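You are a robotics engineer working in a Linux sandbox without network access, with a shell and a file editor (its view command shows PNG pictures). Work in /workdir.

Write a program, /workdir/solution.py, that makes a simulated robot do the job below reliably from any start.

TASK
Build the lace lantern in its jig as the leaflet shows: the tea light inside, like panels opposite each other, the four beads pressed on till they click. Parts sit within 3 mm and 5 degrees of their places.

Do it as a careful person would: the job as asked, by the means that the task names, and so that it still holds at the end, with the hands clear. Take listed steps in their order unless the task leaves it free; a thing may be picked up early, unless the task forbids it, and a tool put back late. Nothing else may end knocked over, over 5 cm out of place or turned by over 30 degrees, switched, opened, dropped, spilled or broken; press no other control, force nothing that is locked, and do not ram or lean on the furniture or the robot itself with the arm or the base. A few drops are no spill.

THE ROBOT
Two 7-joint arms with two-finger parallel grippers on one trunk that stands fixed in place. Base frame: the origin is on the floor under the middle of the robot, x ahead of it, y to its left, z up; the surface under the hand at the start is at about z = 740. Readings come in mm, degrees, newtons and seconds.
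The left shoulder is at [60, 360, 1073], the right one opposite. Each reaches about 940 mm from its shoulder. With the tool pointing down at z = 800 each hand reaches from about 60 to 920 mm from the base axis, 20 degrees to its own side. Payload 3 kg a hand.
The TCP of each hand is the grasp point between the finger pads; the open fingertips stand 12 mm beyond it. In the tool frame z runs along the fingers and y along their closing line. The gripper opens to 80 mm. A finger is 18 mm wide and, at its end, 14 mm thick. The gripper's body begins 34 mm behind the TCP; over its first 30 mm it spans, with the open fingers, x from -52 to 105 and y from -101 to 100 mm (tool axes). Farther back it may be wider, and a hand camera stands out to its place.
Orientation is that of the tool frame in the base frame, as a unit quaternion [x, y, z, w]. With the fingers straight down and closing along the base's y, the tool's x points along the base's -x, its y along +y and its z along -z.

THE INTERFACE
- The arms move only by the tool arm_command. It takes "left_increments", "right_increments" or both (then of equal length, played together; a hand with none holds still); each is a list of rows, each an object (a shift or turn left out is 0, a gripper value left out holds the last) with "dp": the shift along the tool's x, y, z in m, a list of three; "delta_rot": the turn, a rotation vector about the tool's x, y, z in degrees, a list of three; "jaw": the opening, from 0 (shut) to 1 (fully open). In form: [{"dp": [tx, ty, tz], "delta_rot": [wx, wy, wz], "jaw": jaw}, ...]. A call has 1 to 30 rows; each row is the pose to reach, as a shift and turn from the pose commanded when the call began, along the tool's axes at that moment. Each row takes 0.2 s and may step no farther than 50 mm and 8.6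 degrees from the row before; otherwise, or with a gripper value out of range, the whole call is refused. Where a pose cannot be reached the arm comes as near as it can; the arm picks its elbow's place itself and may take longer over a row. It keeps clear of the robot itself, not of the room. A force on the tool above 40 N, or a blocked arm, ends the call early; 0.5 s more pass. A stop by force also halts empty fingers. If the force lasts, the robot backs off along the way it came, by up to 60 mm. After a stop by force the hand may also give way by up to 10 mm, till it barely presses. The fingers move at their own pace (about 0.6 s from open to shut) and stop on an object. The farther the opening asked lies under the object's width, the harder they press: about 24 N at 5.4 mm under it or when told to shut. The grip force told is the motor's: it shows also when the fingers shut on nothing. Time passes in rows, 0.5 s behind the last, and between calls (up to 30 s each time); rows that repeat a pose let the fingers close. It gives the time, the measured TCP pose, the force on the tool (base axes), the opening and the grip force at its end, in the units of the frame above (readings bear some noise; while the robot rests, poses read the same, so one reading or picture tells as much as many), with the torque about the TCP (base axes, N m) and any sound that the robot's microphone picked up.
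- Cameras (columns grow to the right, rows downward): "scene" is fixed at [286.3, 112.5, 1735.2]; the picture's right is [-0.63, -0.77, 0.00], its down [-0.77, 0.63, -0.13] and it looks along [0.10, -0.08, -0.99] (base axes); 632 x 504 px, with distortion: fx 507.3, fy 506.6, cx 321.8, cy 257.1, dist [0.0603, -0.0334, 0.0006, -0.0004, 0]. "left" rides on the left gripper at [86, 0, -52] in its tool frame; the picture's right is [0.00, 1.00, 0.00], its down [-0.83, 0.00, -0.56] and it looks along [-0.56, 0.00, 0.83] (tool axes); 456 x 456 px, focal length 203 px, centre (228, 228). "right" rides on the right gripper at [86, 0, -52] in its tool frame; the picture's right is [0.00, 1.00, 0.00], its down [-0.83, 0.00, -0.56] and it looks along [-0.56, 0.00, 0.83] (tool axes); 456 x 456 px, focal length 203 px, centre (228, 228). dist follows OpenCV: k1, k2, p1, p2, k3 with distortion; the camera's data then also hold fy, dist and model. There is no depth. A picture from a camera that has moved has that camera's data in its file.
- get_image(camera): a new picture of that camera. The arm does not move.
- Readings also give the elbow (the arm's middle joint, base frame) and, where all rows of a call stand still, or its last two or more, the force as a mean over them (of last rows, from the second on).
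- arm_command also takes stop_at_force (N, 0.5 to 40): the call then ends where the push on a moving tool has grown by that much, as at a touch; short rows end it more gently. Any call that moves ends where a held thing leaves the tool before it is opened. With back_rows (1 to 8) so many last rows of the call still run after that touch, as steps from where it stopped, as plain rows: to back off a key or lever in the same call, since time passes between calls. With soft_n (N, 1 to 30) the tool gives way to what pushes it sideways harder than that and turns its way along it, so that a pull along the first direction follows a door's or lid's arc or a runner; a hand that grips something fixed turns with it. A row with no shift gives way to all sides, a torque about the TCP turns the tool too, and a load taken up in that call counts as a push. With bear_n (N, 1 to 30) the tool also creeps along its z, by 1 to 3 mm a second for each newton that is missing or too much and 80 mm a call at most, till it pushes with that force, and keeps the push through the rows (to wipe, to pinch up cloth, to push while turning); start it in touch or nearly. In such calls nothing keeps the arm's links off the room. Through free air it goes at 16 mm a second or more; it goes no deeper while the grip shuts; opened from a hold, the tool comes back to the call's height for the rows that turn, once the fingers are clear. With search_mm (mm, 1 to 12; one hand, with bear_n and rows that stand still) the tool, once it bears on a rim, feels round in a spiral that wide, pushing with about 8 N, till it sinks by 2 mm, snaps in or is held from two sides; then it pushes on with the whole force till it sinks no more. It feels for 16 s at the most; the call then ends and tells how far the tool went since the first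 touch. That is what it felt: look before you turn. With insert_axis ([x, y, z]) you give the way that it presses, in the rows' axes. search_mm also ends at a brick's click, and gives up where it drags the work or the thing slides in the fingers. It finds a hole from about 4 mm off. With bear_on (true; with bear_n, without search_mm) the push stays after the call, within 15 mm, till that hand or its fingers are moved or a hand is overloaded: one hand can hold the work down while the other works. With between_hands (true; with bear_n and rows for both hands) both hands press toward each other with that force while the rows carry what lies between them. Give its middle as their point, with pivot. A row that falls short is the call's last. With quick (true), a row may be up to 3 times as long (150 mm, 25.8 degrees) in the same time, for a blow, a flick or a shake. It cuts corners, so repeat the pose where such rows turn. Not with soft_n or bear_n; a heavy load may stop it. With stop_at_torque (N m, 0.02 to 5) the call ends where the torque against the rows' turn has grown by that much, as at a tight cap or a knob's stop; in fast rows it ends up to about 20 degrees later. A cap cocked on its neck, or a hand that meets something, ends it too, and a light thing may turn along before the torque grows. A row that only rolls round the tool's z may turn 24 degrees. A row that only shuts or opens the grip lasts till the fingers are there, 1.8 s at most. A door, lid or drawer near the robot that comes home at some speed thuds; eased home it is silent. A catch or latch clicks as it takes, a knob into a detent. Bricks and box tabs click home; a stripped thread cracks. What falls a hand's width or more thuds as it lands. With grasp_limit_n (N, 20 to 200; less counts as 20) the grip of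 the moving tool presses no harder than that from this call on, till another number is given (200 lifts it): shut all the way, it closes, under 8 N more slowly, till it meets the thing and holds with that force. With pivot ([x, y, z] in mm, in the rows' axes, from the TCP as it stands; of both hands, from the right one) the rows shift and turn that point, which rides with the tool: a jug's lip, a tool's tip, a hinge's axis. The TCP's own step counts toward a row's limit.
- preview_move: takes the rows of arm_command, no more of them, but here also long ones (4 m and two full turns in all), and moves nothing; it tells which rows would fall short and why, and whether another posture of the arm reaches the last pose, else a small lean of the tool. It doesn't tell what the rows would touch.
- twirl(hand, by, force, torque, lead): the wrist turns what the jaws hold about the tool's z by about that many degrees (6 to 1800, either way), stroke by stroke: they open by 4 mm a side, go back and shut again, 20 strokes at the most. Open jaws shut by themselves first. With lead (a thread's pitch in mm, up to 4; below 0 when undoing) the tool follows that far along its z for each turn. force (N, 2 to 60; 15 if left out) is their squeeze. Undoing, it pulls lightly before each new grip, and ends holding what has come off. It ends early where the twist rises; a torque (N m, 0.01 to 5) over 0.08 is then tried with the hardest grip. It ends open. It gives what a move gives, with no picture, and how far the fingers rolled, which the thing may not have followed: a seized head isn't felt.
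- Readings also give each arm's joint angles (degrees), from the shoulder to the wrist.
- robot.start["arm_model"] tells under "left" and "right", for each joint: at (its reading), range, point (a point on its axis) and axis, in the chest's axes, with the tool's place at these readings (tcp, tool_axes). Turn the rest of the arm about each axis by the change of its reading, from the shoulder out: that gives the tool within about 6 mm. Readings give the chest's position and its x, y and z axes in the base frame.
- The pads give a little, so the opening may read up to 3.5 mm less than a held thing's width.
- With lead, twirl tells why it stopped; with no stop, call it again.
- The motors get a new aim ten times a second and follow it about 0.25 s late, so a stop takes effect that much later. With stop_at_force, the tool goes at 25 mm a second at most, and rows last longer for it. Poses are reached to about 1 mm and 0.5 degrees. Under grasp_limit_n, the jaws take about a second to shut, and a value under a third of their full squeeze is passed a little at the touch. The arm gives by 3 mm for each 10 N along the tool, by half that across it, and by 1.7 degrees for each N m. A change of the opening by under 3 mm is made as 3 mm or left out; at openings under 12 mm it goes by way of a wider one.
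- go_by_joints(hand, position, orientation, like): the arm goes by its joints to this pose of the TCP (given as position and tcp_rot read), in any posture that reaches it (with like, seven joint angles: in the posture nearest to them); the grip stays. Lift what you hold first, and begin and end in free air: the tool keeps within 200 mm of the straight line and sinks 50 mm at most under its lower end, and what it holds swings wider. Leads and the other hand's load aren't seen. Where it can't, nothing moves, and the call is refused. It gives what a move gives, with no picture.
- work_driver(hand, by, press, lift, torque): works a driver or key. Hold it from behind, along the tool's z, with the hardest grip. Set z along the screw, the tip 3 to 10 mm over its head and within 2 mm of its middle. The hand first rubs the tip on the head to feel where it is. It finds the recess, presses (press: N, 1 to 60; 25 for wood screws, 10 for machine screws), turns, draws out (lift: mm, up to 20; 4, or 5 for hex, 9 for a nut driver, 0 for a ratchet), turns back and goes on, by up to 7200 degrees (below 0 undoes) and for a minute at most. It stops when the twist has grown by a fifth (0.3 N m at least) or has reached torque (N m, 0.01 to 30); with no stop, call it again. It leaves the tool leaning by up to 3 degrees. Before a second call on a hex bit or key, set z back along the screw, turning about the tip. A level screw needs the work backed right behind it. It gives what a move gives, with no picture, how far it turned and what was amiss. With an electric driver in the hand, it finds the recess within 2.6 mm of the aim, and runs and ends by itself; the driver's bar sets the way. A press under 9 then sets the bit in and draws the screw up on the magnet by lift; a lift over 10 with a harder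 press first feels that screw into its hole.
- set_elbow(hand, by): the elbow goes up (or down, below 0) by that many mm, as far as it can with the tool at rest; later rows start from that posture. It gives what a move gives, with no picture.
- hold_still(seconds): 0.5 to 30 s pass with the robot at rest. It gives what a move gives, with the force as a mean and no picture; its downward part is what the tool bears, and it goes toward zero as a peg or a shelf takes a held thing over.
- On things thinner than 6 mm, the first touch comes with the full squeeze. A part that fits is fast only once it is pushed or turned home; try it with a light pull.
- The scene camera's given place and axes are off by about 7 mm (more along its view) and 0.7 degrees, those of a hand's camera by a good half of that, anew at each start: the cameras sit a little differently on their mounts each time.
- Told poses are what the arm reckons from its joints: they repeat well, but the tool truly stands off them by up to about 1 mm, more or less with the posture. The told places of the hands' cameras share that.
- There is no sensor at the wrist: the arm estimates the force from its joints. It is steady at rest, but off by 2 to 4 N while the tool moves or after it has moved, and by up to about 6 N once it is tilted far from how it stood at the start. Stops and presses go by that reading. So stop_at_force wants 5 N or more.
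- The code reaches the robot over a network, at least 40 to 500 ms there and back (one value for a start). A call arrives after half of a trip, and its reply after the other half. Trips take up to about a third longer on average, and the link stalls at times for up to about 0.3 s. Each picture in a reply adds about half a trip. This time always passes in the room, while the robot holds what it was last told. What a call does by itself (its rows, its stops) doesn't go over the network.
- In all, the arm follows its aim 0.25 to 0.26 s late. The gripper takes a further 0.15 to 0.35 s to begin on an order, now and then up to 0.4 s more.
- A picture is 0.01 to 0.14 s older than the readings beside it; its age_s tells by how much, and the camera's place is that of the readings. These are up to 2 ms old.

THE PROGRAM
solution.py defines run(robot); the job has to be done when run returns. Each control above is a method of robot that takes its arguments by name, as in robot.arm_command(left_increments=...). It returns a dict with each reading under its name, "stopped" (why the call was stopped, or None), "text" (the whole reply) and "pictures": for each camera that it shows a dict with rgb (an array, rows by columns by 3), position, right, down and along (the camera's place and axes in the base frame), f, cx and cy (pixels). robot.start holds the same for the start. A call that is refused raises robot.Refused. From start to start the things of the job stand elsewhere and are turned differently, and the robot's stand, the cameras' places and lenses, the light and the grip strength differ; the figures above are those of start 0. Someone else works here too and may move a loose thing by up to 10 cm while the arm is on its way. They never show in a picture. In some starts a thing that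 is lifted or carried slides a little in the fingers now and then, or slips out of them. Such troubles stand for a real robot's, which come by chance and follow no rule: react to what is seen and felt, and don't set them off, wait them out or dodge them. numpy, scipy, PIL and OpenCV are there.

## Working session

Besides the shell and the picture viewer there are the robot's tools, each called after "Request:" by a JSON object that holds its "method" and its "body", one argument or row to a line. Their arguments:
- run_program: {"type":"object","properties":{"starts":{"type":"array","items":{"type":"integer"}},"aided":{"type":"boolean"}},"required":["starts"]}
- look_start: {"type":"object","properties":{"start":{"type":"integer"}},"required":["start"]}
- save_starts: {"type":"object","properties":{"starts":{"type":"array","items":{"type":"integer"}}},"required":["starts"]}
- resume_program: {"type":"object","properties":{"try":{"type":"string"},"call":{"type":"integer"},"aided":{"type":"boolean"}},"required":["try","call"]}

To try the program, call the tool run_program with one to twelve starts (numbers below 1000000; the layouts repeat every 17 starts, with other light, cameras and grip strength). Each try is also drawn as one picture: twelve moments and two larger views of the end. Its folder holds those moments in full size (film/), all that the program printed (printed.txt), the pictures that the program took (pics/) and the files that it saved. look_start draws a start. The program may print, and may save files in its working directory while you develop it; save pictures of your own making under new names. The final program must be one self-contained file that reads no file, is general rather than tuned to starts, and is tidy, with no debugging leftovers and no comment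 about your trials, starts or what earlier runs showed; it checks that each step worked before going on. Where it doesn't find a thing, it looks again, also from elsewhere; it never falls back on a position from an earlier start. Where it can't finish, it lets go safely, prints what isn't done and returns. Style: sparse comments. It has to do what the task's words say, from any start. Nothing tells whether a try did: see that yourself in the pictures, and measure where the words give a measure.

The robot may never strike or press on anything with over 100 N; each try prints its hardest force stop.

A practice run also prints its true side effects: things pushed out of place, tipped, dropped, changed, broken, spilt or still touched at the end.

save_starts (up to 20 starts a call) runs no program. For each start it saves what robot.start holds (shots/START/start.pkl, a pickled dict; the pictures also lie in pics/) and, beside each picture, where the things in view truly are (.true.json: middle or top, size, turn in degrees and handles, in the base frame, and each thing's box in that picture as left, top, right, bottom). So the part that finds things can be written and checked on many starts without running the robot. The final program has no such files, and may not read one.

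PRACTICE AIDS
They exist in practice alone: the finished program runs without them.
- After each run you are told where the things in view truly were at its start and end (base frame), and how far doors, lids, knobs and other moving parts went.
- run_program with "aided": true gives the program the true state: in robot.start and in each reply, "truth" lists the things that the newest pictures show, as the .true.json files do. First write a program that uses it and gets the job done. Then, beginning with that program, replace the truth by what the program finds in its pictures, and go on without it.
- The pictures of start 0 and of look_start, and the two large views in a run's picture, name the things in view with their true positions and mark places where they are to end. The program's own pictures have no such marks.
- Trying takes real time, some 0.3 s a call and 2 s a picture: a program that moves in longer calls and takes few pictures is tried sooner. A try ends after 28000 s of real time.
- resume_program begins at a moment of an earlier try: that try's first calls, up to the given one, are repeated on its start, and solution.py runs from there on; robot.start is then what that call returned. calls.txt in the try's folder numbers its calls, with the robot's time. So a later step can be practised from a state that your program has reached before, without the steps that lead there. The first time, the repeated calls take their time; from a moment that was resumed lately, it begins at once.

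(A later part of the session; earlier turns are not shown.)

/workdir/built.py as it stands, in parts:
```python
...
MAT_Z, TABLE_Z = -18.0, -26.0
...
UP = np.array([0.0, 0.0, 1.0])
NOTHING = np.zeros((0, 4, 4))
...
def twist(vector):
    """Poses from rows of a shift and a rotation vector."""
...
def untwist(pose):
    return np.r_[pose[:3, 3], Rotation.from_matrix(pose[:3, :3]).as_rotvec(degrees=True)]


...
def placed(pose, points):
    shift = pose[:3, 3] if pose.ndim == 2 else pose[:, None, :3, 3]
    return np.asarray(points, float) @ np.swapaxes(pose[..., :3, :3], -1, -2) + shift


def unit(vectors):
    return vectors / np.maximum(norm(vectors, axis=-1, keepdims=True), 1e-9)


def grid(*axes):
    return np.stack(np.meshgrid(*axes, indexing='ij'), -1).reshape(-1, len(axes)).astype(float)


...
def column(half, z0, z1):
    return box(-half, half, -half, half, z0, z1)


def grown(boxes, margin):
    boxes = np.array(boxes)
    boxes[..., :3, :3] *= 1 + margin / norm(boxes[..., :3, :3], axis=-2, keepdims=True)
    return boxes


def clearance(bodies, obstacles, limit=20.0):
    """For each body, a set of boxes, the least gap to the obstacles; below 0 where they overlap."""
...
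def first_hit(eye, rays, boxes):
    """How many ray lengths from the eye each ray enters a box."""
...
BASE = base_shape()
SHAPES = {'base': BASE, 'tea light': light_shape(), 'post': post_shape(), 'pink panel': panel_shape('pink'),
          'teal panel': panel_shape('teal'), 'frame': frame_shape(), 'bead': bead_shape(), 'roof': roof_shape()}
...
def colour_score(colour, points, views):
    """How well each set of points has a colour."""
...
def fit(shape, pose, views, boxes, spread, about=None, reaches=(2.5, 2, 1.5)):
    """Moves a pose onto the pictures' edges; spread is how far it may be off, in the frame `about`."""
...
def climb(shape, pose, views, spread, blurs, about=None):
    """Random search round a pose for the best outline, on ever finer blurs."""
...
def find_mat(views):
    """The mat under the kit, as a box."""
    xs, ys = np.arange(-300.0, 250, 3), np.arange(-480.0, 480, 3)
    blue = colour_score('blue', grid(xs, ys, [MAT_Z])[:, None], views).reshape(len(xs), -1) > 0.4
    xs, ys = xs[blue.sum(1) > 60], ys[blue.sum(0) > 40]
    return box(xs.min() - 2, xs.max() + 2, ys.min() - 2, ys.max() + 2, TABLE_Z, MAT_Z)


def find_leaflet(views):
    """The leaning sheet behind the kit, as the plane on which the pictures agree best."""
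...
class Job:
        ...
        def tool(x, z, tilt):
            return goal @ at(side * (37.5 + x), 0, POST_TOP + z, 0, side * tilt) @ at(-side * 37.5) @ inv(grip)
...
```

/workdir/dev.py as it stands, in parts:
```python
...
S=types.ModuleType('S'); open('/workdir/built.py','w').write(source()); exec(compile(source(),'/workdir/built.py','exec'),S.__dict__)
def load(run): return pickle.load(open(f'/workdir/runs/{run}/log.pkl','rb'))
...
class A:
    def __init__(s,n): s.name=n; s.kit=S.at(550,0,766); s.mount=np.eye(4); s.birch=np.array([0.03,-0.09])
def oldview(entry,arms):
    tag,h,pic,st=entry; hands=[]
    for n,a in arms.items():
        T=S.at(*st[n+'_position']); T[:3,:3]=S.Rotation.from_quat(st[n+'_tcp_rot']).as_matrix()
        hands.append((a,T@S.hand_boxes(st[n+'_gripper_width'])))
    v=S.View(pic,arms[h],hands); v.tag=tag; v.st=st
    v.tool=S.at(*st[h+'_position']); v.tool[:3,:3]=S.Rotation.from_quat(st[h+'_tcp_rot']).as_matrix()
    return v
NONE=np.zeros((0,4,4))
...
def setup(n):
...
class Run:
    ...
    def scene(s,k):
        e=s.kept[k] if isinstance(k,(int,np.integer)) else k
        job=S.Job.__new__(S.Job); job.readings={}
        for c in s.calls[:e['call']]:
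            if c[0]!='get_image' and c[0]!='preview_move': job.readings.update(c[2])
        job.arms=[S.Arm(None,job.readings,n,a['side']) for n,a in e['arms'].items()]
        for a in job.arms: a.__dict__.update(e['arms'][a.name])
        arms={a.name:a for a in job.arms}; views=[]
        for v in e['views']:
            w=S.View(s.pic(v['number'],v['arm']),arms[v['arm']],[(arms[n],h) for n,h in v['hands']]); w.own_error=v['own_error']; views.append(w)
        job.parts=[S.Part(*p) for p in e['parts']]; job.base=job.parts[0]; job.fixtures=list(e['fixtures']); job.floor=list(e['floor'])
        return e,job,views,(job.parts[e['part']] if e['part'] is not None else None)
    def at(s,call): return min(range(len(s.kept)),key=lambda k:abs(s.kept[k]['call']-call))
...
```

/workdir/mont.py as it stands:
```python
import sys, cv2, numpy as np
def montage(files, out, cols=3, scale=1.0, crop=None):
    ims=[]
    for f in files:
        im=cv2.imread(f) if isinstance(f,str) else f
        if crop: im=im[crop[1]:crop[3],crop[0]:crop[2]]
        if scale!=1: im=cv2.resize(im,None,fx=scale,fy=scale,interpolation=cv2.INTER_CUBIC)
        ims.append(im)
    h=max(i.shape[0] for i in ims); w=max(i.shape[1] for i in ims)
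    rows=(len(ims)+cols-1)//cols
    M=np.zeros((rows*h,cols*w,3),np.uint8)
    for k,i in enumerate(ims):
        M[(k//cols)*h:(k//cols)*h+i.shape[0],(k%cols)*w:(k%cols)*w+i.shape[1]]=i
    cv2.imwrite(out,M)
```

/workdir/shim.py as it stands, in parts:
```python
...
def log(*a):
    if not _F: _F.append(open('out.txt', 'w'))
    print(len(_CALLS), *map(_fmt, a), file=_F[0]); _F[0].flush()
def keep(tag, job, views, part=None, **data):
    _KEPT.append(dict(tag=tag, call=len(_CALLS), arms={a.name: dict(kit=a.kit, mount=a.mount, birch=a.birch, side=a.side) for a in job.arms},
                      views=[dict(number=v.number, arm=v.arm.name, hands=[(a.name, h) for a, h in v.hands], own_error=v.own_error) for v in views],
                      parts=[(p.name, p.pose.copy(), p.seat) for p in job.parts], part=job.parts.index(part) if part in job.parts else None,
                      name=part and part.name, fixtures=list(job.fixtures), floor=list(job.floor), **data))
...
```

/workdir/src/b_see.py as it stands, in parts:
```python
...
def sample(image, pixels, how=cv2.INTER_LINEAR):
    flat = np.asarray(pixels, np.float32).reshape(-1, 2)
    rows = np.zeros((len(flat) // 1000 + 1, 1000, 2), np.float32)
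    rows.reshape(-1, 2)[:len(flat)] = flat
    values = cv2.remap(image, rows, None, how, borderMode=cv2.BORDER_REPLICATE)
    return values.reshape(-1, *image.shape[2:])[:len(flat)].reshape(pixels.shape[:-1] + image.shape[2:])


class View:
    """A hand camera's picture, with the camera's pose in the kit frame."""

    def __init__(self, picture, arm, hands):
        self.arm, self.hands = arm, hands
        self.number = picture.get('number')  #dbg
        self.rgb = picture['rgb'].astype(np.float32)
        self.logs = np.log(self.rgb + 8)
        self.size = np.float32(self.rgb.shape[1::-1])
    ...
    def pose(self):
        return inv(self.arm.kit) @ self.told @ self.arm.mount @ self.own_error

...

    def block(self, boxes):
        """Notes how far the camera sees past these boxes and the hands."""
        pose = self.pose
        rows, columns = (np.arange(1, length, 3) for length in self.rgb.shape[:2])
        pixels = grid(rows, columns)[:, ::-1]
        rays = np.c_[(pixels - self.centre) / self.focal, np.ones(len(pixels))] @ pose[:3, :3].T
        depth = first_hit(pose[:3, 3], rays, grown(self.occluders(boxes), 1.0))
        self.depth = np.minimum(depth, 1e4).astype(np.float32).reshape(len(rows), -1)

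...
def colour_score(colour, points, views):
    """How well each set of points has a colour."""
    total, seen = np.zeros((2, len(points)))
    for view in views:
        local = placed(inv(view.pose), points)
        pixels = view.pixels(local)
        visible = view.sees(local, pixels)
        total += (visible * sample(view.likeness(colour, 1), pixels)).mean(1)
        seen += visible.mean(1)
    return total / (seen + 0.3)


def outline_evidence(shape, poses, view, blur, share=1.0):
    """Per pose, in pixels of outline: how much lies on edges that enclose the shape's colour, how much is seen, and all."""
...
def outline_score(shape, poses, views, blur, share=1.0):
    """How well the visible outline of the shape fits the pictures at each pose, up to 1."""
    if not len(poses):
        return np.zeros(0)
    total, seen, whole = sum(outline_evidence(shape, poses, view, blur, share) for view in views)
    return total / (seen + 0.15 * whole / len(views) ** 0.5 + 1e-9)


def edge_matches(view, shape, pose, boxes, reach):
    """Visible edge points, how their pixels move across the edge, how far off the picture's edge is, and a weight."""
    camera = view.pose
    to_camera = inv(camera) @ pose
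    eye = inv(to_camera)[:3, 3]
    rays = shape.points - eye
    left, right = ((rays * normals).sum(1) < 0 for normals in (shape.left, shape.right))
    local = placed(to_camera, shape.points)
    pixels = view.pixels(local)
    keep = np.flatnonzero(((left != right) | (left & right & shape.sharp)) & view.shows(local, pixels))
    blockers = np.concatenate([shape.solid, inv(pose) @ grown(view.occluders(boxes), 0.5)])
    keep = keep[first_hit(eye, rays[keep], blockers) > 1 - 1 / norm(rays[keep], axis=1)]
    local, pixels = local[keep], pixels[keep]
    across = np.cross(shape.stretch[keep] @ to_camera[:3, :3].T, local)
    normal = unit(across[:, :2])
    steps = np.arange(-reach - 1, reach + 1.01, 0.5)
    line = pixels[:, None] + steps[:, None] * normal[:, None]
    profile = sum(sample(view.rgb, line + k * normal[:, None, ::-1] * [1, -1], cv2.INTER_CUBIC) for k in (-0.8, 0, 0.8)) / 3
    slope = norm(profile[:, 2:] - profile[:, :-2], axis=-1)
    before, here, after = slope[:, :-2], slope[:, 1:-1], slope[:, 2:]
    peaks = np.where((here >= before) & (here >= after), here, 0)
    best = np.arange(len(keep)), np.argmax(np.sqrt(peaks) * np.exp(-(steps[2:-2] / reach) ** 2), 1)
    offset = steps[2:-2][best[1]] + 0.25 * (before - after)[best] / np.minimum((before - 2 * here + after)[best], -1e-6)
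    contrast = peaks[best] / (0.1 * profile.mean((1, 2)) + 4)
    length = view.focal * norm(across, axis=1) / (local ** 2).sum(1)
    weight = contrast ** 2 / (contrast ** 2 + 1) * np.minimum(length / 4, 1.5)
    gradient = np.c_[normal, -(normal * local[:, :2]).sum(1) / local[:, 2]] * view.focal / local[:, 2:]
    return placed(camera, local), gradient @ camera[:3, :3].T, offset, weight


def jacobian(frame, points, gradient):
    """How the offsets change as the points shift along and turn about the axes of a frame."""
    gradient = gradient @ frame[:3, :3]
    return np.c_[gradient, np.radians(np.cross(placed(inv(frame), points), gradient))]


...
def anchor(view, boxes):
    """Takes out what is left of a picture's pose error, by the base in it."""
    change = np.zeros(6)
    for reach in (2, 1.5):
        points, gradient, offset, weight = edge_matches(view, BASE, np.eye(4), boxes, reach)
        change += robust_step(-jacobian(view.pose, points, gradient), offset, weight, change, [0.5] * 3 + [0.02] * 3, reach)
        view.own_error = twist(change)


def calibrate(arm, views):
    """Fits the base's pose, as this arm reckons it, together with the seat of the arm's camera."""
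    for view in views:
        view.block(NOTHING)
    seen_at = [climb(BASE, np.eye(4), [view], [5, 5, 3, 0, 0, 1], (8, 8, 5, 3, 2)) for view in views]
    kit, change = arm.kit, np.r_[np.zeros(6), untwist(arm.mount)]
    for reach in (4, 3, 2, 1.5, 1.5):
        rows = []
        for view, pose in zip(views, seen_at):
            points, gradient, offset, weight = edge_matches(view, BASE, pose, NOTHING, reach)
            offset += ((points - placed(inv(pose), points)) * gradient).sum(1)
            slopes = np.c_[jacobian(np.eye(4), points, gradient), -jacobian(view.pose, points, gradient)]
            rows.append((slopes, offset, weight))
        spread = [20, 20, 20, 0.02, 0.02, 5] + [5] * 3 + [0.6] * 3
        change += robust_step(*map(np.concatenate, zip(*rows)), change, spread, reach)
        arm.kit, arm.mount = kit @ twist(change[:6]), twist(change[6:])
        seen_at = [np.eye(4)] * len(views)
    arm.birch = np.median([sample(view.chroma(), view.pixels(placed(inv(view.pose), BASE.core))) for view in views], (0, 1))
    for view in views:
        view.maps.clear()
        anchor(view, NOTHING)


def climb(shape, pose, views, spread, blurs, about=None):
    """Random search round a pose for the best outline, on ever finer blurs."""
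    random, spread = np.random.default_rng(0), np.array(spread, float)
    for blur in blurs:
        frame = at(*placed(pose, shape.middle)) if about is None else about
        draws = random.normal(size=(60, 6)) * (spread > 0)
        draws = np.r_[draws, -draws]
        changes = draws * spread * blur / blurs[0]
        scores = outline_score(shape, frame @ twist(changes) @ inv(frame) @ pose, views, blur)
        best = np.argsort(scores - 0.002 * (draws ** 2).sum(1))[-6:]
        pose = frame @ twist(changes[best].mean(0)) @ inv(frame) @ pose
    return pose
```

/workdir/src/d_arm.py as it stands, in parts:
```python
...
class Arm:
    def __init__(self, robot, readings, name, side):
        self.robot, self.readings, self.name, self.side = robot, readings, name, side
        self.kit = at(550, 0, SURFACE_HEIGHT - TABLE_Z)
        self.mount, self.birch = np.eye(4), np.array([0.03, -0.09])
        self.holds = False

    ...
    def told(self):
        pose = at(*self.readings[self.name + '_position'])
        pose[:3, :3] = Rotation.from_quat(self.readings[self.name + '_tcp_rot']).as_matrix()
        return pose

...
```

```bash
cd /workdir && export OMP_NUM_THREADS=1 OPENBLAS_NUM_THREADS=1
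python3 - <<'E'
s=open('src/b_see.py').read()
old=s[s.index("class View:"):s.index("    def block(self")]
new='''class Camera:
    """Where a hand's camera is in the kit frame, and the hands that may block its sight."""

    def __init__(self, pose, hands, focal=203.0, centre=(228, 228), size=(456, 456)):
        self.pose, self.hands = pose, hands
        self.focal, self.centre, self.size = focal, np.float32(centre) - 0.5, np.float32(size)

    def pixels(self, local):
        return self.centre + local[..., :2] * (self.focal / np.maximum(local[..., 2:], 1.0))

    def shows(self, local, pixels):
        within = np.abs(pixels - self.size / 2) < self.size / 2 - 5
        return (local[..., 2] > 20) & within[..., 0] & within[..., 1]

    def occluders(self, boxes):
        return np.concatenate([boxes, self.hands])

    def edges(self, shape, pose, boxes):
        """The edge samples in sight: point, pixel, normal, length in pixels, and how the pixel moves across the edge."""
        to_camera = inv(self.pose) @ pose
        eye = inv(to_camera)[:3, 3]
        rays = shape.points - eye
        left, right = ((rays * normals).sum(1) < 0 for normals in (shape.left, shape.right))
        local = placed(to_camera, shape.points)
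        pixels = self.pixels(local)
        keep = np.flatnonzero(((left != right) | (left & right & shape.sharp)) & self.shows(local, pixels))
        blockers = np.concatenate([shape.solid, inv(pose) @ grown(self.occluders(boxes), 0.5)])
        keep = keep[first_hit(eye, rays[keep], blockers) > 1 - 1 / norm(rays[keep], axis=1)]
        local = local[keep]
        across = np.cross(shape.stretch[keep] @ to_camera[:3, :3].T, local)
        normal, length = unit(across[:, :2]), self.focal * norm(across, axis=1) / (local ** 2).sum(1)
        gradient = np.c_[normal, -(normal * local[:, :2]).sum(1) / local[:, 2]] * self.focal / local[:, 2:]
        return placed(self.pose, local), pixels[keep], normal, length, gradient @ self.pose[:3, :3].T


class View(Camera):
    """A picture from a hand's camera."""

    def __init__(self, picture, arm, hands):
        self.arm, self.told_hands = arm, hands
        self.number = picture.get('number')  #dbg
        self.rgb = picture['rgb'].astype(np.float32)
        self.logs = np.log(self.rgb + 8)
        self.told = at(*picture['position'])
        self.told[:3, :3] = Rotation.from_matrix(np.c_[picture['right'], picture['down'], picture['along']]).as_matrix()
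        self.lever = self.told[:3, 3] - arm.told[:3, 3]
        self.maps, self.depth = {}, None
        super().__init__(None, None, picture['f'], (picture['cx'], picture['cy']), self.rgb.shape[1::-1])
        self.locate()

    def locate(self, own_error=(0,) * 6):
        self.own_error = twist(own_error)  #dbg
        self.pose = inv(self.arm.kit) @ at(*-self.arm.offset) @ self.told @ self.arm.mount @ twist(own_error)
        self.hands = np.concatenate([inv(arm.kit) @ hand for arm, hand in self.told_hands])

'''
s=s.replace(old,new)
old=s[s.index("def edge_matches"):s.index("def jacobian")]
new='''def support(shape, poses, views, blur):
    """Compares nearby poses: outline that fits counts for a pose, outline that does not counts against it."""
    total, seen, whole = np.stack([outline_evidence(shape, poses, view, blur) for view in views], 1)
    say = np.sqrt(np.median(whole, axis=1, keepdims=True) + 1)
    return ((total - 0.15 * seen) / say).sum(0) / say.sum()


def edge_matches(view, shape, pose, boxes, reach):
    """Visible edge points, how their pixels move across the edge, how far off the picture's edge is, and a weight."""
    points, pixels, normal, length, gradient = view.edges(shape, pose, boxes)
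    steps = np.arange(-reach - 1, reach + 1.01, 0.5)
    line = pixels[:, None] + steps[:, None] * normal[:, None]
    profile = sum(sample(view.rgb, line + k * normal[:, None, ::-1] * [1, -1], cv2.INTER_CUBIC) for k in (-0.8, 0, 0.8)) / 3
    slope = norm(profile[:, 2:] - profile[:, :-2], axis=-1)
    before, here, after = slope[:, :-2], slope[:, 1:-1], slope[:, 2:]
    peaks = np.where((here >= before) & (here >= after), here, 0)
    best = np.arange(len(points)), np.argmax(np.sqrt(peaks) * np.exp(-(steps[2:-2] / reach) ** 2), 1)
    offset = steps[2:-2][best[1]] + 0.25 * (before - after)[best] / np.minimum((before - 2 * here + after)[best], -1e-6)
    contrast = peaks[best] / (0.1 * profile.mean((1, 2)) + 4)
    weight = contrast ** 2 / (contrast ** 2 + 1) * np.minimum(length / 4, 1.5)
    return points, gradient, offset, weight * 60 / (60 + weight.sum())


'''
s=s.replace(old,new)
s=s.replace("""        view.own_error = twist(change)

""","""        view.locate(change)

""")
s=s.replace("""    for view in views:
        view.block(NOTHING)
    seen_at""","""    axes = np.concatenate([np.c_[np.eye(3), view.told[:3, :3]] for view in views])
    arm.offset = np.linalg.lstsq(axes, np.concatenate([view.lever for view in views]), rcond=None)[0][:3]
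    for view in views:
        view.locate()
        view.block(NOTHING)
    seen_at""")
s=s.replace("""        seen_at = [np.eye(4)] * len(views)
""","""        seen_at = [np.eye(4)] * len(views)
        for view in views:
            view.locate()
""")
s=s.replace("""        scores = outline_score(shape, frame @ twist(changes) @ inv(frame) @ pose, views, blur)""","""        scores = support(shape, frame @ twist(changes) @ inv(frame) @ pose, views, blur)""")
open('src/b_see.py','w').write(s)
s=open('src/d_arm.py').read()
s=s.replace("self.mount, self.birch = np.eye(4), np.array([0.03, -0.09])","self.mount, self.offset, self.birch = np.eye(4), np.zeros(3), np.array([0.03, -0.09])")
open('src/d_arm.py','w').write(s)
s=open('shim.py').read()
s=s.replace("mount=a.mount,","mount=a.mount, offset=a.offset,").replace("in v.hands]","in v.told_hands]")
open('shim.py','w').write(s)
s=open('dev.py').read()
s=s.replace("s.mount=np.eye(4);","s.mount=np.eye(4); s.offset=np.zeros(3); s.told=np.eye(4);")
s=s.replace("w.own_error=v['own_error']; views.append(w)","w.locate(S.untwist(v['own_error'])); views.append(w)")
s=s.replace("""    return v
NONE""","""    v.lever=v.told[:3,3]-v.tool[:3,3]
    return v
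NONE""")
open('dev.py','w').write(s)
E
grep -n "own_error" -r src | head -20
cat > t9.py <<'E'
from dev import *
from numpy.linalg import inv,norm
cal=pickle.load(open('cal11.pkl','rb')); new={}
for n in range(1,13,1):
    L=load(f'011_start{n}'); B,d=cal[n]; out=[]
    arms={h:A(h) for h in d}
    for h in d: arms[h].kit=S.at(*B); 
    V=[oldview(l,arms) for l in L[:14]]
    for h in arms:
        vs=[v for v in V if v.arm is arms[h] and v.tag!='cal 240 0 -25']
        S.calibrate(arms[h],vs); e=np.array([v.own_error[:3,3] for v in vs])
        out.append(f'{h[0]} {np.sqrt((e**2).mean()):.2f} {arms[h].kit[:3,3]-B} {S.untwist(arms[h].mount)}')
    print(n,*out); new[n]=(B,{h:dict(kit=a.kit,mount=a.mount,offset=a.offset,birch=a.birch) for h,a in arms.items()})
pickle.dump(new,open('cal11.pkl','wb'))
E
python3 t9.py
```

```text
src/b_see.py:70:    def locate(self, own_error=(0,) * 6):
src/b_see.py:71:        self.own_error = twist(own_error)  #dbg
src/b_see.py:72:        self.pose = inv(self.arm.kit) @ at(*-self.arm.offset) @ self.told @ self.arm.mount @ twist(own_error)
src/e_job.py:156:            log('cal', arm.name, untwist(arm.kit), untwist(arm.mount), [norm(v.own_error[:3, 3]).round(2) for v in views if v.arm is arm])  #dbg
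src/e_job.py:313:        log('measure', score, untwist(inv(tool) @ part.pose @ inv(grip)), 'w', arm.opening, 'anchors', [v.own_error[:3, 3] for v in views])  #dbg
1 l 0.09 [-0.05 -0.14  0.1 ] [ 2.7  -2.49 -0.67 -0.15  0.11  0.02] r 0.09 [0.34 0.59 0.98] [ 0.94 -1.38 -0.05 -0.16 -0.52 -0.47]
2 l 0.09 [-0.18 -0.12  0.33] [-0.45  2.41  6.15 -0.24 -0.23  0.14] r 0.19 [-1.61 -0.59  1.77] [-0.9   5.99 -0.93  0.01  0.17 -0.39]
3 l 0.07 [ 0.17  0.21 -0.17] [ 2.78  2.66 -3.84  0.    0.17  0.02] r 0.05 [0.41 0.37 0.6 ] [-1.04 -0.65  2.07 -0.41  0.49  0.34]
4 l 0.08 [-0.47 -0.34  0.75] [ 0.55 -1.27  0.46 -0.62  0.1   0.25] r 0.05 [ 0.25 -0.03  0.18] [-3.42  1.71 -0.88 -0.15  0.19  0.15]
5 l 0.07 [ 0.76  0.01 -0.57] [-3.26 -0.9  -5.55 -0.2  -0.43  0.05] r 0.09 [ 0.41  0.18 -0.24] [-1.05  0.52  2.1  -0.38 -0.04  0.03]
6 l 0.06 [ 0.26  0.34 -0.15] [-0.83 -1.84  2.54  0.44 -0.17  0.2 ] r 0.09 [ 0.3  -0.19 -0.09] [-1.74 -1.24 -8.84  0.33 -0.05  0.33]
7 l 0.12 [0.88 0.94 1.01] [-2.06  0.07  2.63  0.46 -0.42 -0.26] r 0.04 [ 0.48  0.44 -0.7 ] [ 1.82  6.42 -5.45  0.03  0.1   0.24]
8 l 0.13 [-0.19 -0.22 -0.34] [-0.6  -0.77 -2.04  0.26  0.41  0.42] r 0.09 [-0.58  0.22  0.34] [-2.48 -4.54  5.11 -0.16  0.03 -0.01]
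9 l 0.15 [-0.31 -0.75 -1.75] [-0.25  3.3   2.64  0.3  -0.1  -0.13] r 0.06 [-0.    0.39  0.17] [ 2.15  0.89  0.45  0.17  0.02 -0.66]
10 l 0.12 [-1.12 -0.63  0.14] [-4.39 -3.38  1.65  0.11  0.15  0.46] r 0.08 [-0.25 -0.32 -0.08] [ 1.84  0.34 -0.86  0.37  0.02 -0.37]
11 l 0.08 [ 0.23 -0.95  1.21] [-3.64  0.94  4.67 -0.21  0.08  0.15] r 0.08 [ 0.02 -0.19  0.05] [ 1.44  0.21 -7.53  0.1  -0.1  -0.2 ]
12 l 0.11 [ 0.14 -0.21 -1.13] [-1.29 -0.37  3.49 -0.32 -0.45  0.31] r 0.09 [-0.32  0.36  0.24] [-0.05  0.23  4.25 -0.14  0.6   0.26]
```

```bash
cd /workdir && ls shots | tr '\n' ' '; python3 - <<'E'
import json,glob,numpy as np
np.set_printoptions(precision=0,suppress=True)
for n in range(17):
    tr={}
    for f in glob.glob(f'shots/{n}/pics/*.true.json'):
        d=json.load(open(f)); d=d if isinstance(d,list) else d.get('things',d)
        for t in d: tr[(t['name'],tuple(t['centre']))]=t
    posts=np.array([t['centre'] for t in tr.values() if 'post' in t['name']])
    B=np.r_[posts[:,:2].min(0)-[0,130],766]
    if n==0: print(list(tr.values())[-1])
    print(n,B[:2],*[f"{t['name'].split()[-1]}{np.array(t['centre'])-B}{np.array(t['size']).round()if 'leaf' not in t['name'] else round(t['yaw'])}" for t in tr.values() if not any(k in t['name'] for k in('post','panel','frame','base'))])
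E
```

```text
0 1 10 11 12 13 14 15 16 2 3 4 5 6 7 8 9 {'name': 'lantern leaflet', 'centre': [781.0, -99.0, 873.0], 'size': [420.0, 193.0, 265.0], 'yaw': -93.0, 'tilt': 0, 'foot_top_z': [740.0, 1005.0], 'box': [0, 232, 160, 419]}
0 [504. -15.] light[-116.   -9.    1.][38. 38. 38.] roof[  44. -291.    5.][62. 62. 47.] bead[119.  76. -17.][16. 16. 19.] bead[-49. 149.  -9.][16. 16. 19.] bead[-162.  125.   -9.][16. 16. 19.] bead[-167. -229.   -9.][16. 16. 19.] leaflet[277. -84. 107.]-93
1 [504. -15.] light[-131.   40.    1.][38. 38. 38.] roof[ -41. -310.    5.][62. 62. 47.] bead[103.  52.  -9.][16. 16. 19.] bead[  30. -224.   -9.][16. 16. 19.] bead[-199. -244.  -17.][16. 16. 19.] bead[-137.  -63.   -9.][16. 16. 19.]
2 [604.  35.] light[-129.   97.    1.][38. 38. 38.] roof[-129. -286.    5.][62. 62. 47.] bead[ 85. -24.  -9.][16. 16. 19.] bead[-165. -214.   -9.][16. 16. 19.] bead[-84. -79.  -9.][16. 16. 19.] bead[-182. -105.   -9.][16. 16. 19.]
3 [554.  35.] light[-50.  98.   1.][38. 38. 38.] roof[  -7. -296.    5.][62. 62. 47.] bead[-186. -206.   -9.][16. 16. 19.] bead[-110.  -72.   -9.][16. 16. 19.] bead[-199.  -63.  -17.][16. 16. 19.] bead[-157. -323.   -9.][16. 16. 19.]
4 [504.  35.] light[-95. 124.   1.][38. 38. 38.] roof[  44. -293.    5.][62. 62. 47.] bead[ 91. -66.  -9.][16. 16. 19.] bead[-165. -173.   -9.][16. 16. 19.] bead[-74. -95.  -9.][16. 16. 19.] bead[  -4. -128.   -9.][16. 16. 19.]
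5 [454. -65.] light[-97.  20.   1.][38. 38. 38.] roof[ -39. -314.    5.][62. 62. 47.] bead[  65. -237.   -9.][16. 16. 19.] bead[ 99. 146.  -9.][16. 16. 19.] bead[-11. -85.  -9.][16. 16. 19.] bead[-126. -208.   -9.][16. 16. 19.] leaflet[273.  18. 107.]-84
6 [554.  35.] light[-117.  111.    1.][38. 38. 38.] roof[ -74. -296.    5.][62. 62. 47.] bead[  81. -260.   -9.][16. 16. 19.] bead[165.  57. -18.][16. 16. 19.] bead[-199.  -33.  -17.][16. 16. 19.] bead[-12. -89.  -9.][16. 16. 19.] leaflet[276.  26. 107.]-99
7 [454. -15.] light[-96. 106.   1.][38. 38. 38.] roof[  28. -282.    5.][62. 62. 47.] bead[-189.  -56.   -9.][16. 16. 19.] bead[-175.   25.   -9.][16. 16. 19.] bead[-164.   82.   -9.][16. 16. 19.] bead[  98. -242.   -9.][16. 16. 19.] leaflet[267.  -5. 107.]-81
8 [454.  35.] light[-81. 108.   1.][38. 38. 38.] roof[  13. -301.    5.][62. 62. 47.] bead[-151. -295.   -9.][16. 16. 19.] bead[-145.   56.   -9.][16. 16. 19.] bead[  -6. -160.   -9.][16. 16. 19.] bead[-75. -94.  -9.][16. 16. 19.] leaflet[286. -15. 107.]-81
9 [454. -15.] light[-107.   -6.    1.][38. 38. 38.] roof[ -98. -312.    5.][62. 62. 47.] bead[-179. -240.   -9.][16. 16. 19.] bead[-118. -173.   -9.][16. 16. 19.] bead[-172.   74.   -9.][16. 16. 19.] bead[ 103. -114.   -9.][16. 16. 19.]
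10 [454. -15.] light[-108.   63.    1.][38. 38. 38.] roof[ -82. -330.    5.][62. 62. 47.] bead[108. 171.  -9.][16. 16. 19.] bead[ 126. -175.  -18.][16. 16. 19.] bead[  69. -273.   -9.][16. 16. 19.] bead[ -88. -221.   -9.][16. 16. 19.] leaflet[276. -93. 107.]-99
11 [554. -15.] light[-130.   36.    1.][38. 38. 38.] roof[ -24. -319.    5.][62. 62. 47.] bead[-37. 151.  -9.][16. 16. 19.] bead[-188.   99.   -9.][16. 16. 19.] bead[-165. -164.   -9.][16. 16. 19.] bead[ 107. -218.   -9.][16. 16. 19.]
12 [504.  85.] light[-105.   66.    1.][38. 38. 38.] roof[ -50. -273.    5.][62. 62. 47.] bead[  82. -252.   -9.][16. 16. 19.] bead[-86. -92.  -9.][16. 16. 19.] bead[-199.  110.  -17.][16. 16. 19.] bead[-173.   24.   -9.][16. 16. 19.]
13 [654. -15.] light[-130.   70.    1.][38. 38. 38.] roof[  55. -291.    5.][62. 62. 47.] bead[-183. -118.   -9.][16. 16. 19.] bead[102. -18.  -9.][16. 16. 19.] bead[ 90. -71.  -9.][16. 16. 19.] bead[  -4. -184.   -9.][16. 16. 19.]
14 [504. -15.] light[-91. 114.   1.][38. 38. 38.] roof[  13. -332.    5.][62. 62. 47.] bead[-199.  211.  -17.][16. 16. 19.] bead[ 90. -80.  -9.][16. 16. 19.] bead[-157.  147.   -9.][16. 16. 19.] bead[-122. -120.   -9.][16. 16. 19.] leaflet[287.  12. 107.]-95
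15 [504.  85.] light[-132.   12.    1.][38. 38. 38.] roof[ -99. -318.    5.][62. 62. 47.] bead[  -6. -122.   -9.][16. 16. 19.] bead[ 162. -125.  -18.][16. 16. 19.] bead[83. -1. -9.][16. 16. 19.] bead[164. -44. -18.][16. 16. 19.]
16 [504.  35.] light[-130.   70.    1.][38. 38. 38.] roof[ -89. -340.    5.][62. 62. 47.] bead[  -3. -110.   -9.][16. 16. 19.] bead[  73. -227.   -9.][16. 16. 19.] bead[-182.   -7.   -9.][16. 16. 19.] bead[-172.  -83.   -9.][16. 16. 19.] leaflet[266. -26. 107.]-81
```

```bash
cd /workdir && export OMP_NUM_THREADS=1 OPENBLAS_NUM_THREADS=1 && cat > t8.py <<'E'
from dev import *
from numpy.linalg import inv,norm
ims=[]
for n in (6,10,9,1):
    B,arms,V,parts=setup(n); tr={}
    for l in load(f'011_start{n}')[:14]:
        for t in l[3]['truth']: tr[(t['name'],tuple(t['centre']))]=t
    for t in tr.values():
        c=np.array(t['centre'])-B
        if ('bead' in t['name'] and c[2]<-12) or ('roof' in t['name'] and n==9):
            print(n,c,{k:v for k,v in t.items() if k not in('box','centre')})
            vs=sorted(V[:14],key=lambda v:norm(v.pose[:3,3]-c)); k=0
            for v in vs:
                loc=S.placed(inv(v.pose),c[None]); uv=v.pixels(loc)[0]
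                if not v.shows(loc,uv[None])[0] or k>4: continue
                h=int(203*(45 if 'bead' in t['name'] else 80)/loc[0,2]); im=cv2.getRectSubPix(v.rgb[...,::-1].astype(np.uint8),(2*h,2*h),tuple(map(float,uv)))
                ims.append(cv2.rotate(cv2.resize(im,(240,240),interpolation=cv2.INTER_CUBIC),cv2.ROTATE_180)); k+=1
            ims+=[np.zeros((240,240,3),np.uint8)]*(5-k)
montage(ims,'v/a.png',5)
E
python3 t8.py; python3 - <<'E'
import json,glob
for f in glob.glob('/workdir/shots/15/pics/*.true.json'):
    d=json.load(open(f)); d=d if isinstance(d,list) else d.get('things',d)
    if 'scene' in f: print([ {k:v for k,v in t.items() if k!='box'} for t in d if 'bead' in t['name'] or 'leaf' in t['name']])
E
```

```text
6 [165.  57. -18.] {'name': 'pearl end bead', 'size': [16.0, 16.0, 19.0], 'yaw': 59.0, 'tilt': 88, 'foot_top_z': [737.0, 759.0]}
6 [-199.  -33.  -17.] {'name': 'pearl end bead', 'size': [16.0, 16.0, 19.0], 'yaw': -99.0, 'tilt': 0, 'foot_top_z': [740.0, 759.0]}
10 [ 126. -175.  -18.] {'name': 'pearl end bead', 'size': [16.0, 16.0, 19.0], 'yaw': 99.0, 'tilt': 87, 'foot_top_z': [737.0, 759.0]}
9 [ -98. -312.    5.] {'name': 'lantern roof', 'size': [62.0, 62.0, 47.0], 'yaw': -4.0, 'tilt': 0, 'foot_top_z': [748.0, 795.0]}
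1 [-199. -244.  -17.] {'name': 'pearl end bead', 'size': [16.0, 16.0, 19.0], 'yaw': -133.0, 'tilt': 0, 'foot_top_z': [740.0, 759.0]}
[{'name': 'pearl end bead', 'centre': [498.0, -37.0, 757.0], 'size': [16.0, 16.0, 19.0], 'yaw': 87.0, 'tilt': 0, 'foot_top_z': [748.0, 767.0]}, {'name': 'pearl end bead', 'centre': [666.0, -40.0, 748.0], 'size': [16.0, 16.0, 19.0], 'yaw': 88.0, 'tilt': 88, 'foot_top_z': [737.0, 759.0]}, {'name': 'pearl end bead', 'centre': [587.0, 84.0, 757.0], 'size': [16.0, 16.0, 19.0], 'yaw': -30.0, 'tilt': 0, 'foot_top_z': [748.0, 767.0]}, {'name': 'pearl end bead', 'centre': [668.0, 41.0, 748.0], 'size': [16.0, 16.0, 19.0], 'yaw': -92.0, 'tilt': 88, 'foot_top_z': [737.0, 759.0]}]
```

View /workdir/v/a.png

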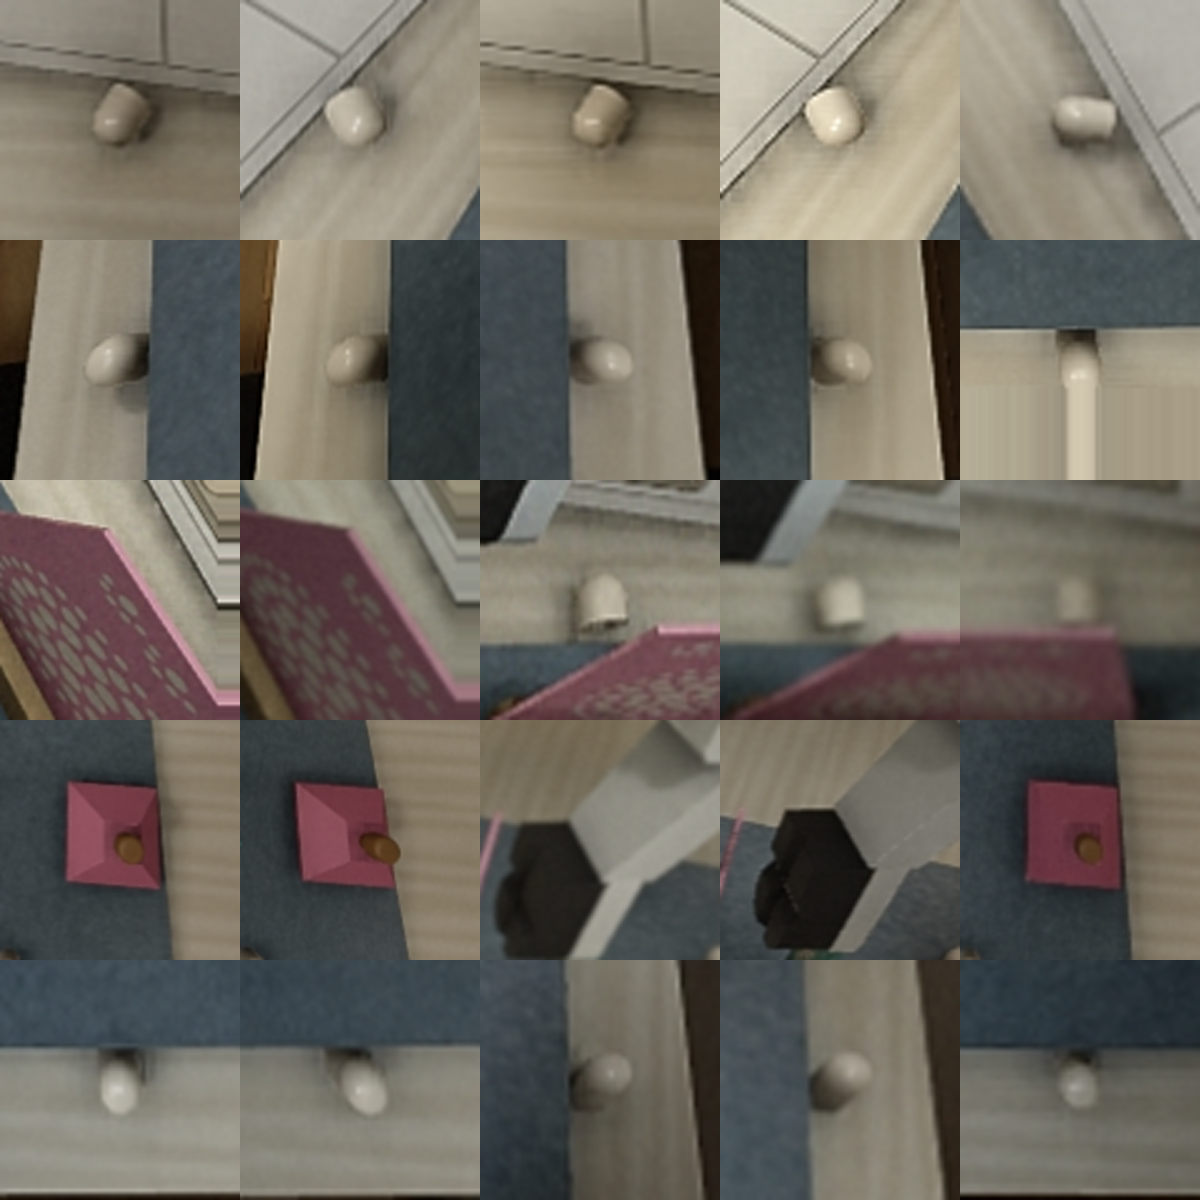

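```bash
cd /workdir
cp -r src src_v1
cat > src/c_find.py <<'E'


# Finding things

def refine(shape, pose, views, boxes, shift, tilted=False):
    """The best pose, with its score, within some mm of the given one; unless tilted, on the same support."""
    turn = np.degrees(shift / norm((placed(pose, shape.points) - placed(pose, shape.middle))[:, :2], axis=1).max())
    yaw = 0 if shape.round and pose[2, 2] > 0.99 else turn
    spread = np.array([shift, shift, shift * tilted, turn * tilted, turn * tilted, yaw])
    pose = climb(shape, pose, views, spread, np.geomspace(max(shift, 1.5), 1.0, 5 + 3 * tilted))
    pose = fit(shape, pose, views, boxes, [1, 1, 0.2 + tilted, 0.5 + 2 * tilted, 0.5 + 2 * tilted, 0.01 + yaw / 3])
    return outline_score(shape, pose[None], views, 1.2)[0], pose


def ground(points, mat):
    """The height of the mat or the table under the points."""
    return np.where(np.abs(placed(inv(mat), points)[..., :2]).max(-1) < 1.01, MAT_Z, TABLE_Z)


def candidates(shape, rest, views, area, mat):
    """Poses on a grid over the area, with the shape in one rest, at which it has its colour."""
    pivot = placed(rest, shape.core[0])
    spots = grid(np.arange(*area[:2], shape.step), np.arange(*area[2:], shape.step), [pivot[2]])
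    spots = spots[colour_score(shape.colour, (spots + ground(spots, mat)[:, None] * UP)[:, None], views) > 0.45]
    period = 360 / len(shape.turns) if rest[2, 2] > 0.99 else 360
    reach = norm((placed(rest, shape.points) - pivot)[:, :2], axis=1).max()
    turned = np.array([at(yaw=yaw) @ at(*-pivot) @ rest for yaw in np.arange(0, period, np.degrees(1.5 * shape.step / reach))])
    poses = (twist(np.c_[spots, 0 * spots])[:, None] @ turned).reshape(-1, 4, 4)
    poses[:, 2, 3] += ground(placed(poses, shape.middle[None])[:, 0], mat)
    colour = colour_score(shape.colour, placed(poses, shape.core), views)
    poses = poses[colour > max(0.45, colour.max(initial=0) - 0.35)]
    if len(poses) > 1500:
        poses = poses[np.argsort(outline_score(shape, poses, views, 0.6 * shape.step, 0.25))[-1500:]]
    return poses


def search(shape, rests, views, boxes, area, mat, tilted=False):
    """The best pose, with its score, of a shape that rests in one of the given ways within an area."""
    for view in views:
        view.block(boxes)
    poses = np.concatenate([candidates(shape, rest, views, area, mat) for rest in rests])
    poses = poses[clearance(poses[:, None] @ shape.solid, boxes, 0.0) > -shape.step]
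    scores = outline_score(shape, poses, views, 0.6 * shape.step)
    middles = placed(poses, shape.middle[None])[:, 0]
    found = [(0.0, None)]
    for _ in range(8):
        if scores.max(initial=0) < max(0.06, 0.6 * found[0][0]):
            break
        best = np.argmax(scores)
        alike = (poses[:, :3, 2] @ poses[best, :3, 2] > 0.8) & (norm(middles - middles[best], axis=1) < 2 * shape.step)
        scores[alike] = 0
        score, pose = refine(shape, poses[best], views, boxes, 0.7 * shape.step, tilted)
        heart = pose @ at(*shape.core[0]) @ column(0.1, -0.1, 0.1)
        if clearance((pose @ shape.solid)[None], boxes)[0] > -3 and clearance(heart[None, None], boxes)[0] > 2:
            found = sorted(found + [(score, pose)], key=lambda entry: -entry[0])
    return found[0]


E
sed -n '/^def find_mat/,$p' src_v1/c_find.py >> src/c_find.py
cat > t4.py <<'E'
from dev import *
from numpy.linalg import inv,norm
rests=[S.at(),S.at(z=8,pitch=90)]
def go(n,views,B,parts,job):
    m=S.find_mat(views); boxes=np.concatenate([job.fixtures,[S.find_leaflet(views)],[m],S.BASE.boxes]+[p@S.SHAPES[k].boxes for k,p in parts if k!='bead'])
    out=[]; t=time.time()
    for k in range(5):
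        sc,p=S.search(S.SHAPES['bead'],rests,views,boxes,S.WORK_AREA,m)
        if p is None: break
        c=S.placed(p,[0,0,9.5]); d=min(norm(c-b) for b in B)
        out.append(f'{sc:.2f}/{d:.0f}'+('' if p[2,2]>.9 else f'L{np.degrees(np.arctan2(p[1,2],p[0,2])):.0f}')+(str(c.round()) if d>5 else '')); boxes=np.r_[boxes,p@S.SHAPES['bead'].boxes]
    print(n,len(B),*out,round(time.time()-t),flush=True)
for n in map(int,sys.argv[1:]):
    B,arms,V,parts=setup(n); views=[v for v in V[:14] if v.tag!='cal 240 0 -25']
    class R: start={}
    job=S.Job(R); tr={tuple(t['centre']) for l in load(f'011_start{n}')[:14] for t in l[3]['truth'] if 'bead' in t['name']}
    go(n,views,np.array(list(tr))-B,parts,job)
E
export OMP_NUM_THREADS=1 OPENBLAS_NUM_THREADS=1; (python3 t4.py 1 3 5 7 9 11 > o1.txt 2>&1 &); python3 t4.py 2 4 6 8 10 12; sleep 5; cat o1.txt
```

```text
bash:  2825 Segmentation fault         python3 t4.py 2 4 6 8 10 12
```

```bash
cd /workdir && export OMP_NUM_THREADS=1 OPENBLAS_NUM_THREADS=1; cat o1.txt; timeout 200 python3 -X faulthandler t4.py 2 2>&1 | head -20; python3 -c "import scipy,numpy,cv2;print(scipy.__version__,numpy.__version__,cv2.__version__)"
```

```text
Fatal Python error: Segmentation fault

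Current thread 0x00007f46e08c1780 (most recent call first):
  File "/workdir/built.py", line 239 in sample
  File "/workdir/built.py", line 308 in sees
  File "/workdir/built.py", line 338 in colour_score
  File "/workdir/built.py", line 538 in find_mat
  File "/workdir/t4.py", line 5 in go
  File "/workdir/t4.py", line 17 in <module>

Extension modules: numpy._core._multiarray_umath, numpy.linalg._umath_linalg, scipy._lib._ccallback_c, _cyutility, scipy._cyutility, numpy.random._common, numpy.random.bit_generator, numpy.random._bounded_integers, numpy.random._pcg64, numpy.random._mt19937, numpy.random._generator, numpy.random._philox, numpy.random._sfc64, numpy.random.mtrand, scipy.sparse._sparsetools, _csparsetools, scipy.sparse._csparsetools, scipy.spatial._ckdtree, scipy._lib.messagestream, scipy.linalg._fblas, scipy.linalg._flapack, scipy.linalg.cython_lapack, scipy.linalg._cythonized_array_utils, scipy.linalg._solve_toeplitz, scipy.linalg._decomp_lu_cython, scipy.linalg._matfuncs_schur_sqrtm, scipy.linalg._matfuncs_expm, scipy.linalg._linalg_pythran, scipy.linalg.cython_blas, scipy.linalg._decomp_update, scipy.spatial._qhull, scipy.spatial._voronoi, scipy.special._ufuncs_cxx, scipy.special._ellip_harm_2, scipy.special._special_ufuncs, scipy.special._gufuncs, scipy.special._ufuncs, scipy.special._specfun, scipy.special._comb, scipy.spatial._hausdorff, scipy.spatial._distance_wrap, scipy.spatial.transform._rotation, scipy.spatial.transform._rigid_transform (total: 43)
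1.16.1 2.3.5 4.12.0
```

```bash
cd /workdir && sed -i 's/self.maps, self.depth = {}, None/self.maps, self.depth = {}, np.full((2, 2), 1e4, np.float32)/' src/b_see.py && export OMP_NUM_THREADS=1 OPENBLAS_NUM_THREADS=1; (python3 t4.py 1 3 5 7 9 11 > o1.txt 2>&1 &); python3 t4.py 2 4 6 8 10 12; sleep 8; cat o1.txt
```

```text
2 4 0.79/1 0.67/1 0.63/1 0.49/1 0.30/225L-91[119. 198. -18.] 87
4 4 0.79/1 0.79/1 0.71/1 0.65/0 0.21/453L-12[-91. 358. -18.] 83
6 4 0.79/0 0.75/1 0.41/0L152 0.30/1 0.22/387L-169[-170.  353.  -10.] 88
8 4 0.79/1 0.76/1 0.73/1 0.68/1 0.19/87L89[-104. -368.  -18.] 107
10 4 0.71/1 0.67/1 0.36/2L3 0.33/1 0.24/153L-96[ -68. -372.  -18.] 89
12 4 0.78/1 0.74/1 0.64/1 0.20/1 0.16/219L87[-103. -367.  -18.] 88
1 4 0.78/1 0.62/1 0.45/1 0.30/1 0.27/99L87[ 118. -268.  -18.] 88
3 4 0.77/1 0.71/1 0.43/1 0.32/1 0.20/417L-2[-167.  353.  -10.] 75
5 4 0.77/1 0.73/1 0.70/1 0.37/1 0.22/92L94[ 113. -315.  -10.] 93
7 4 0.72/1 0.64/1 0.53/1 0.44/1 0.22/346L-15[ 51. 353. -10.] 90
9 4 0.64/1 0.63/1 0.55/1 0.41/0 0.19/169L87[ -69. -368.  -18.] 91
11 4 0.73/1 0.72/1 0.40/1 0.34/1 0.29/185L-111[ -16. -356.  -18.] 89
```

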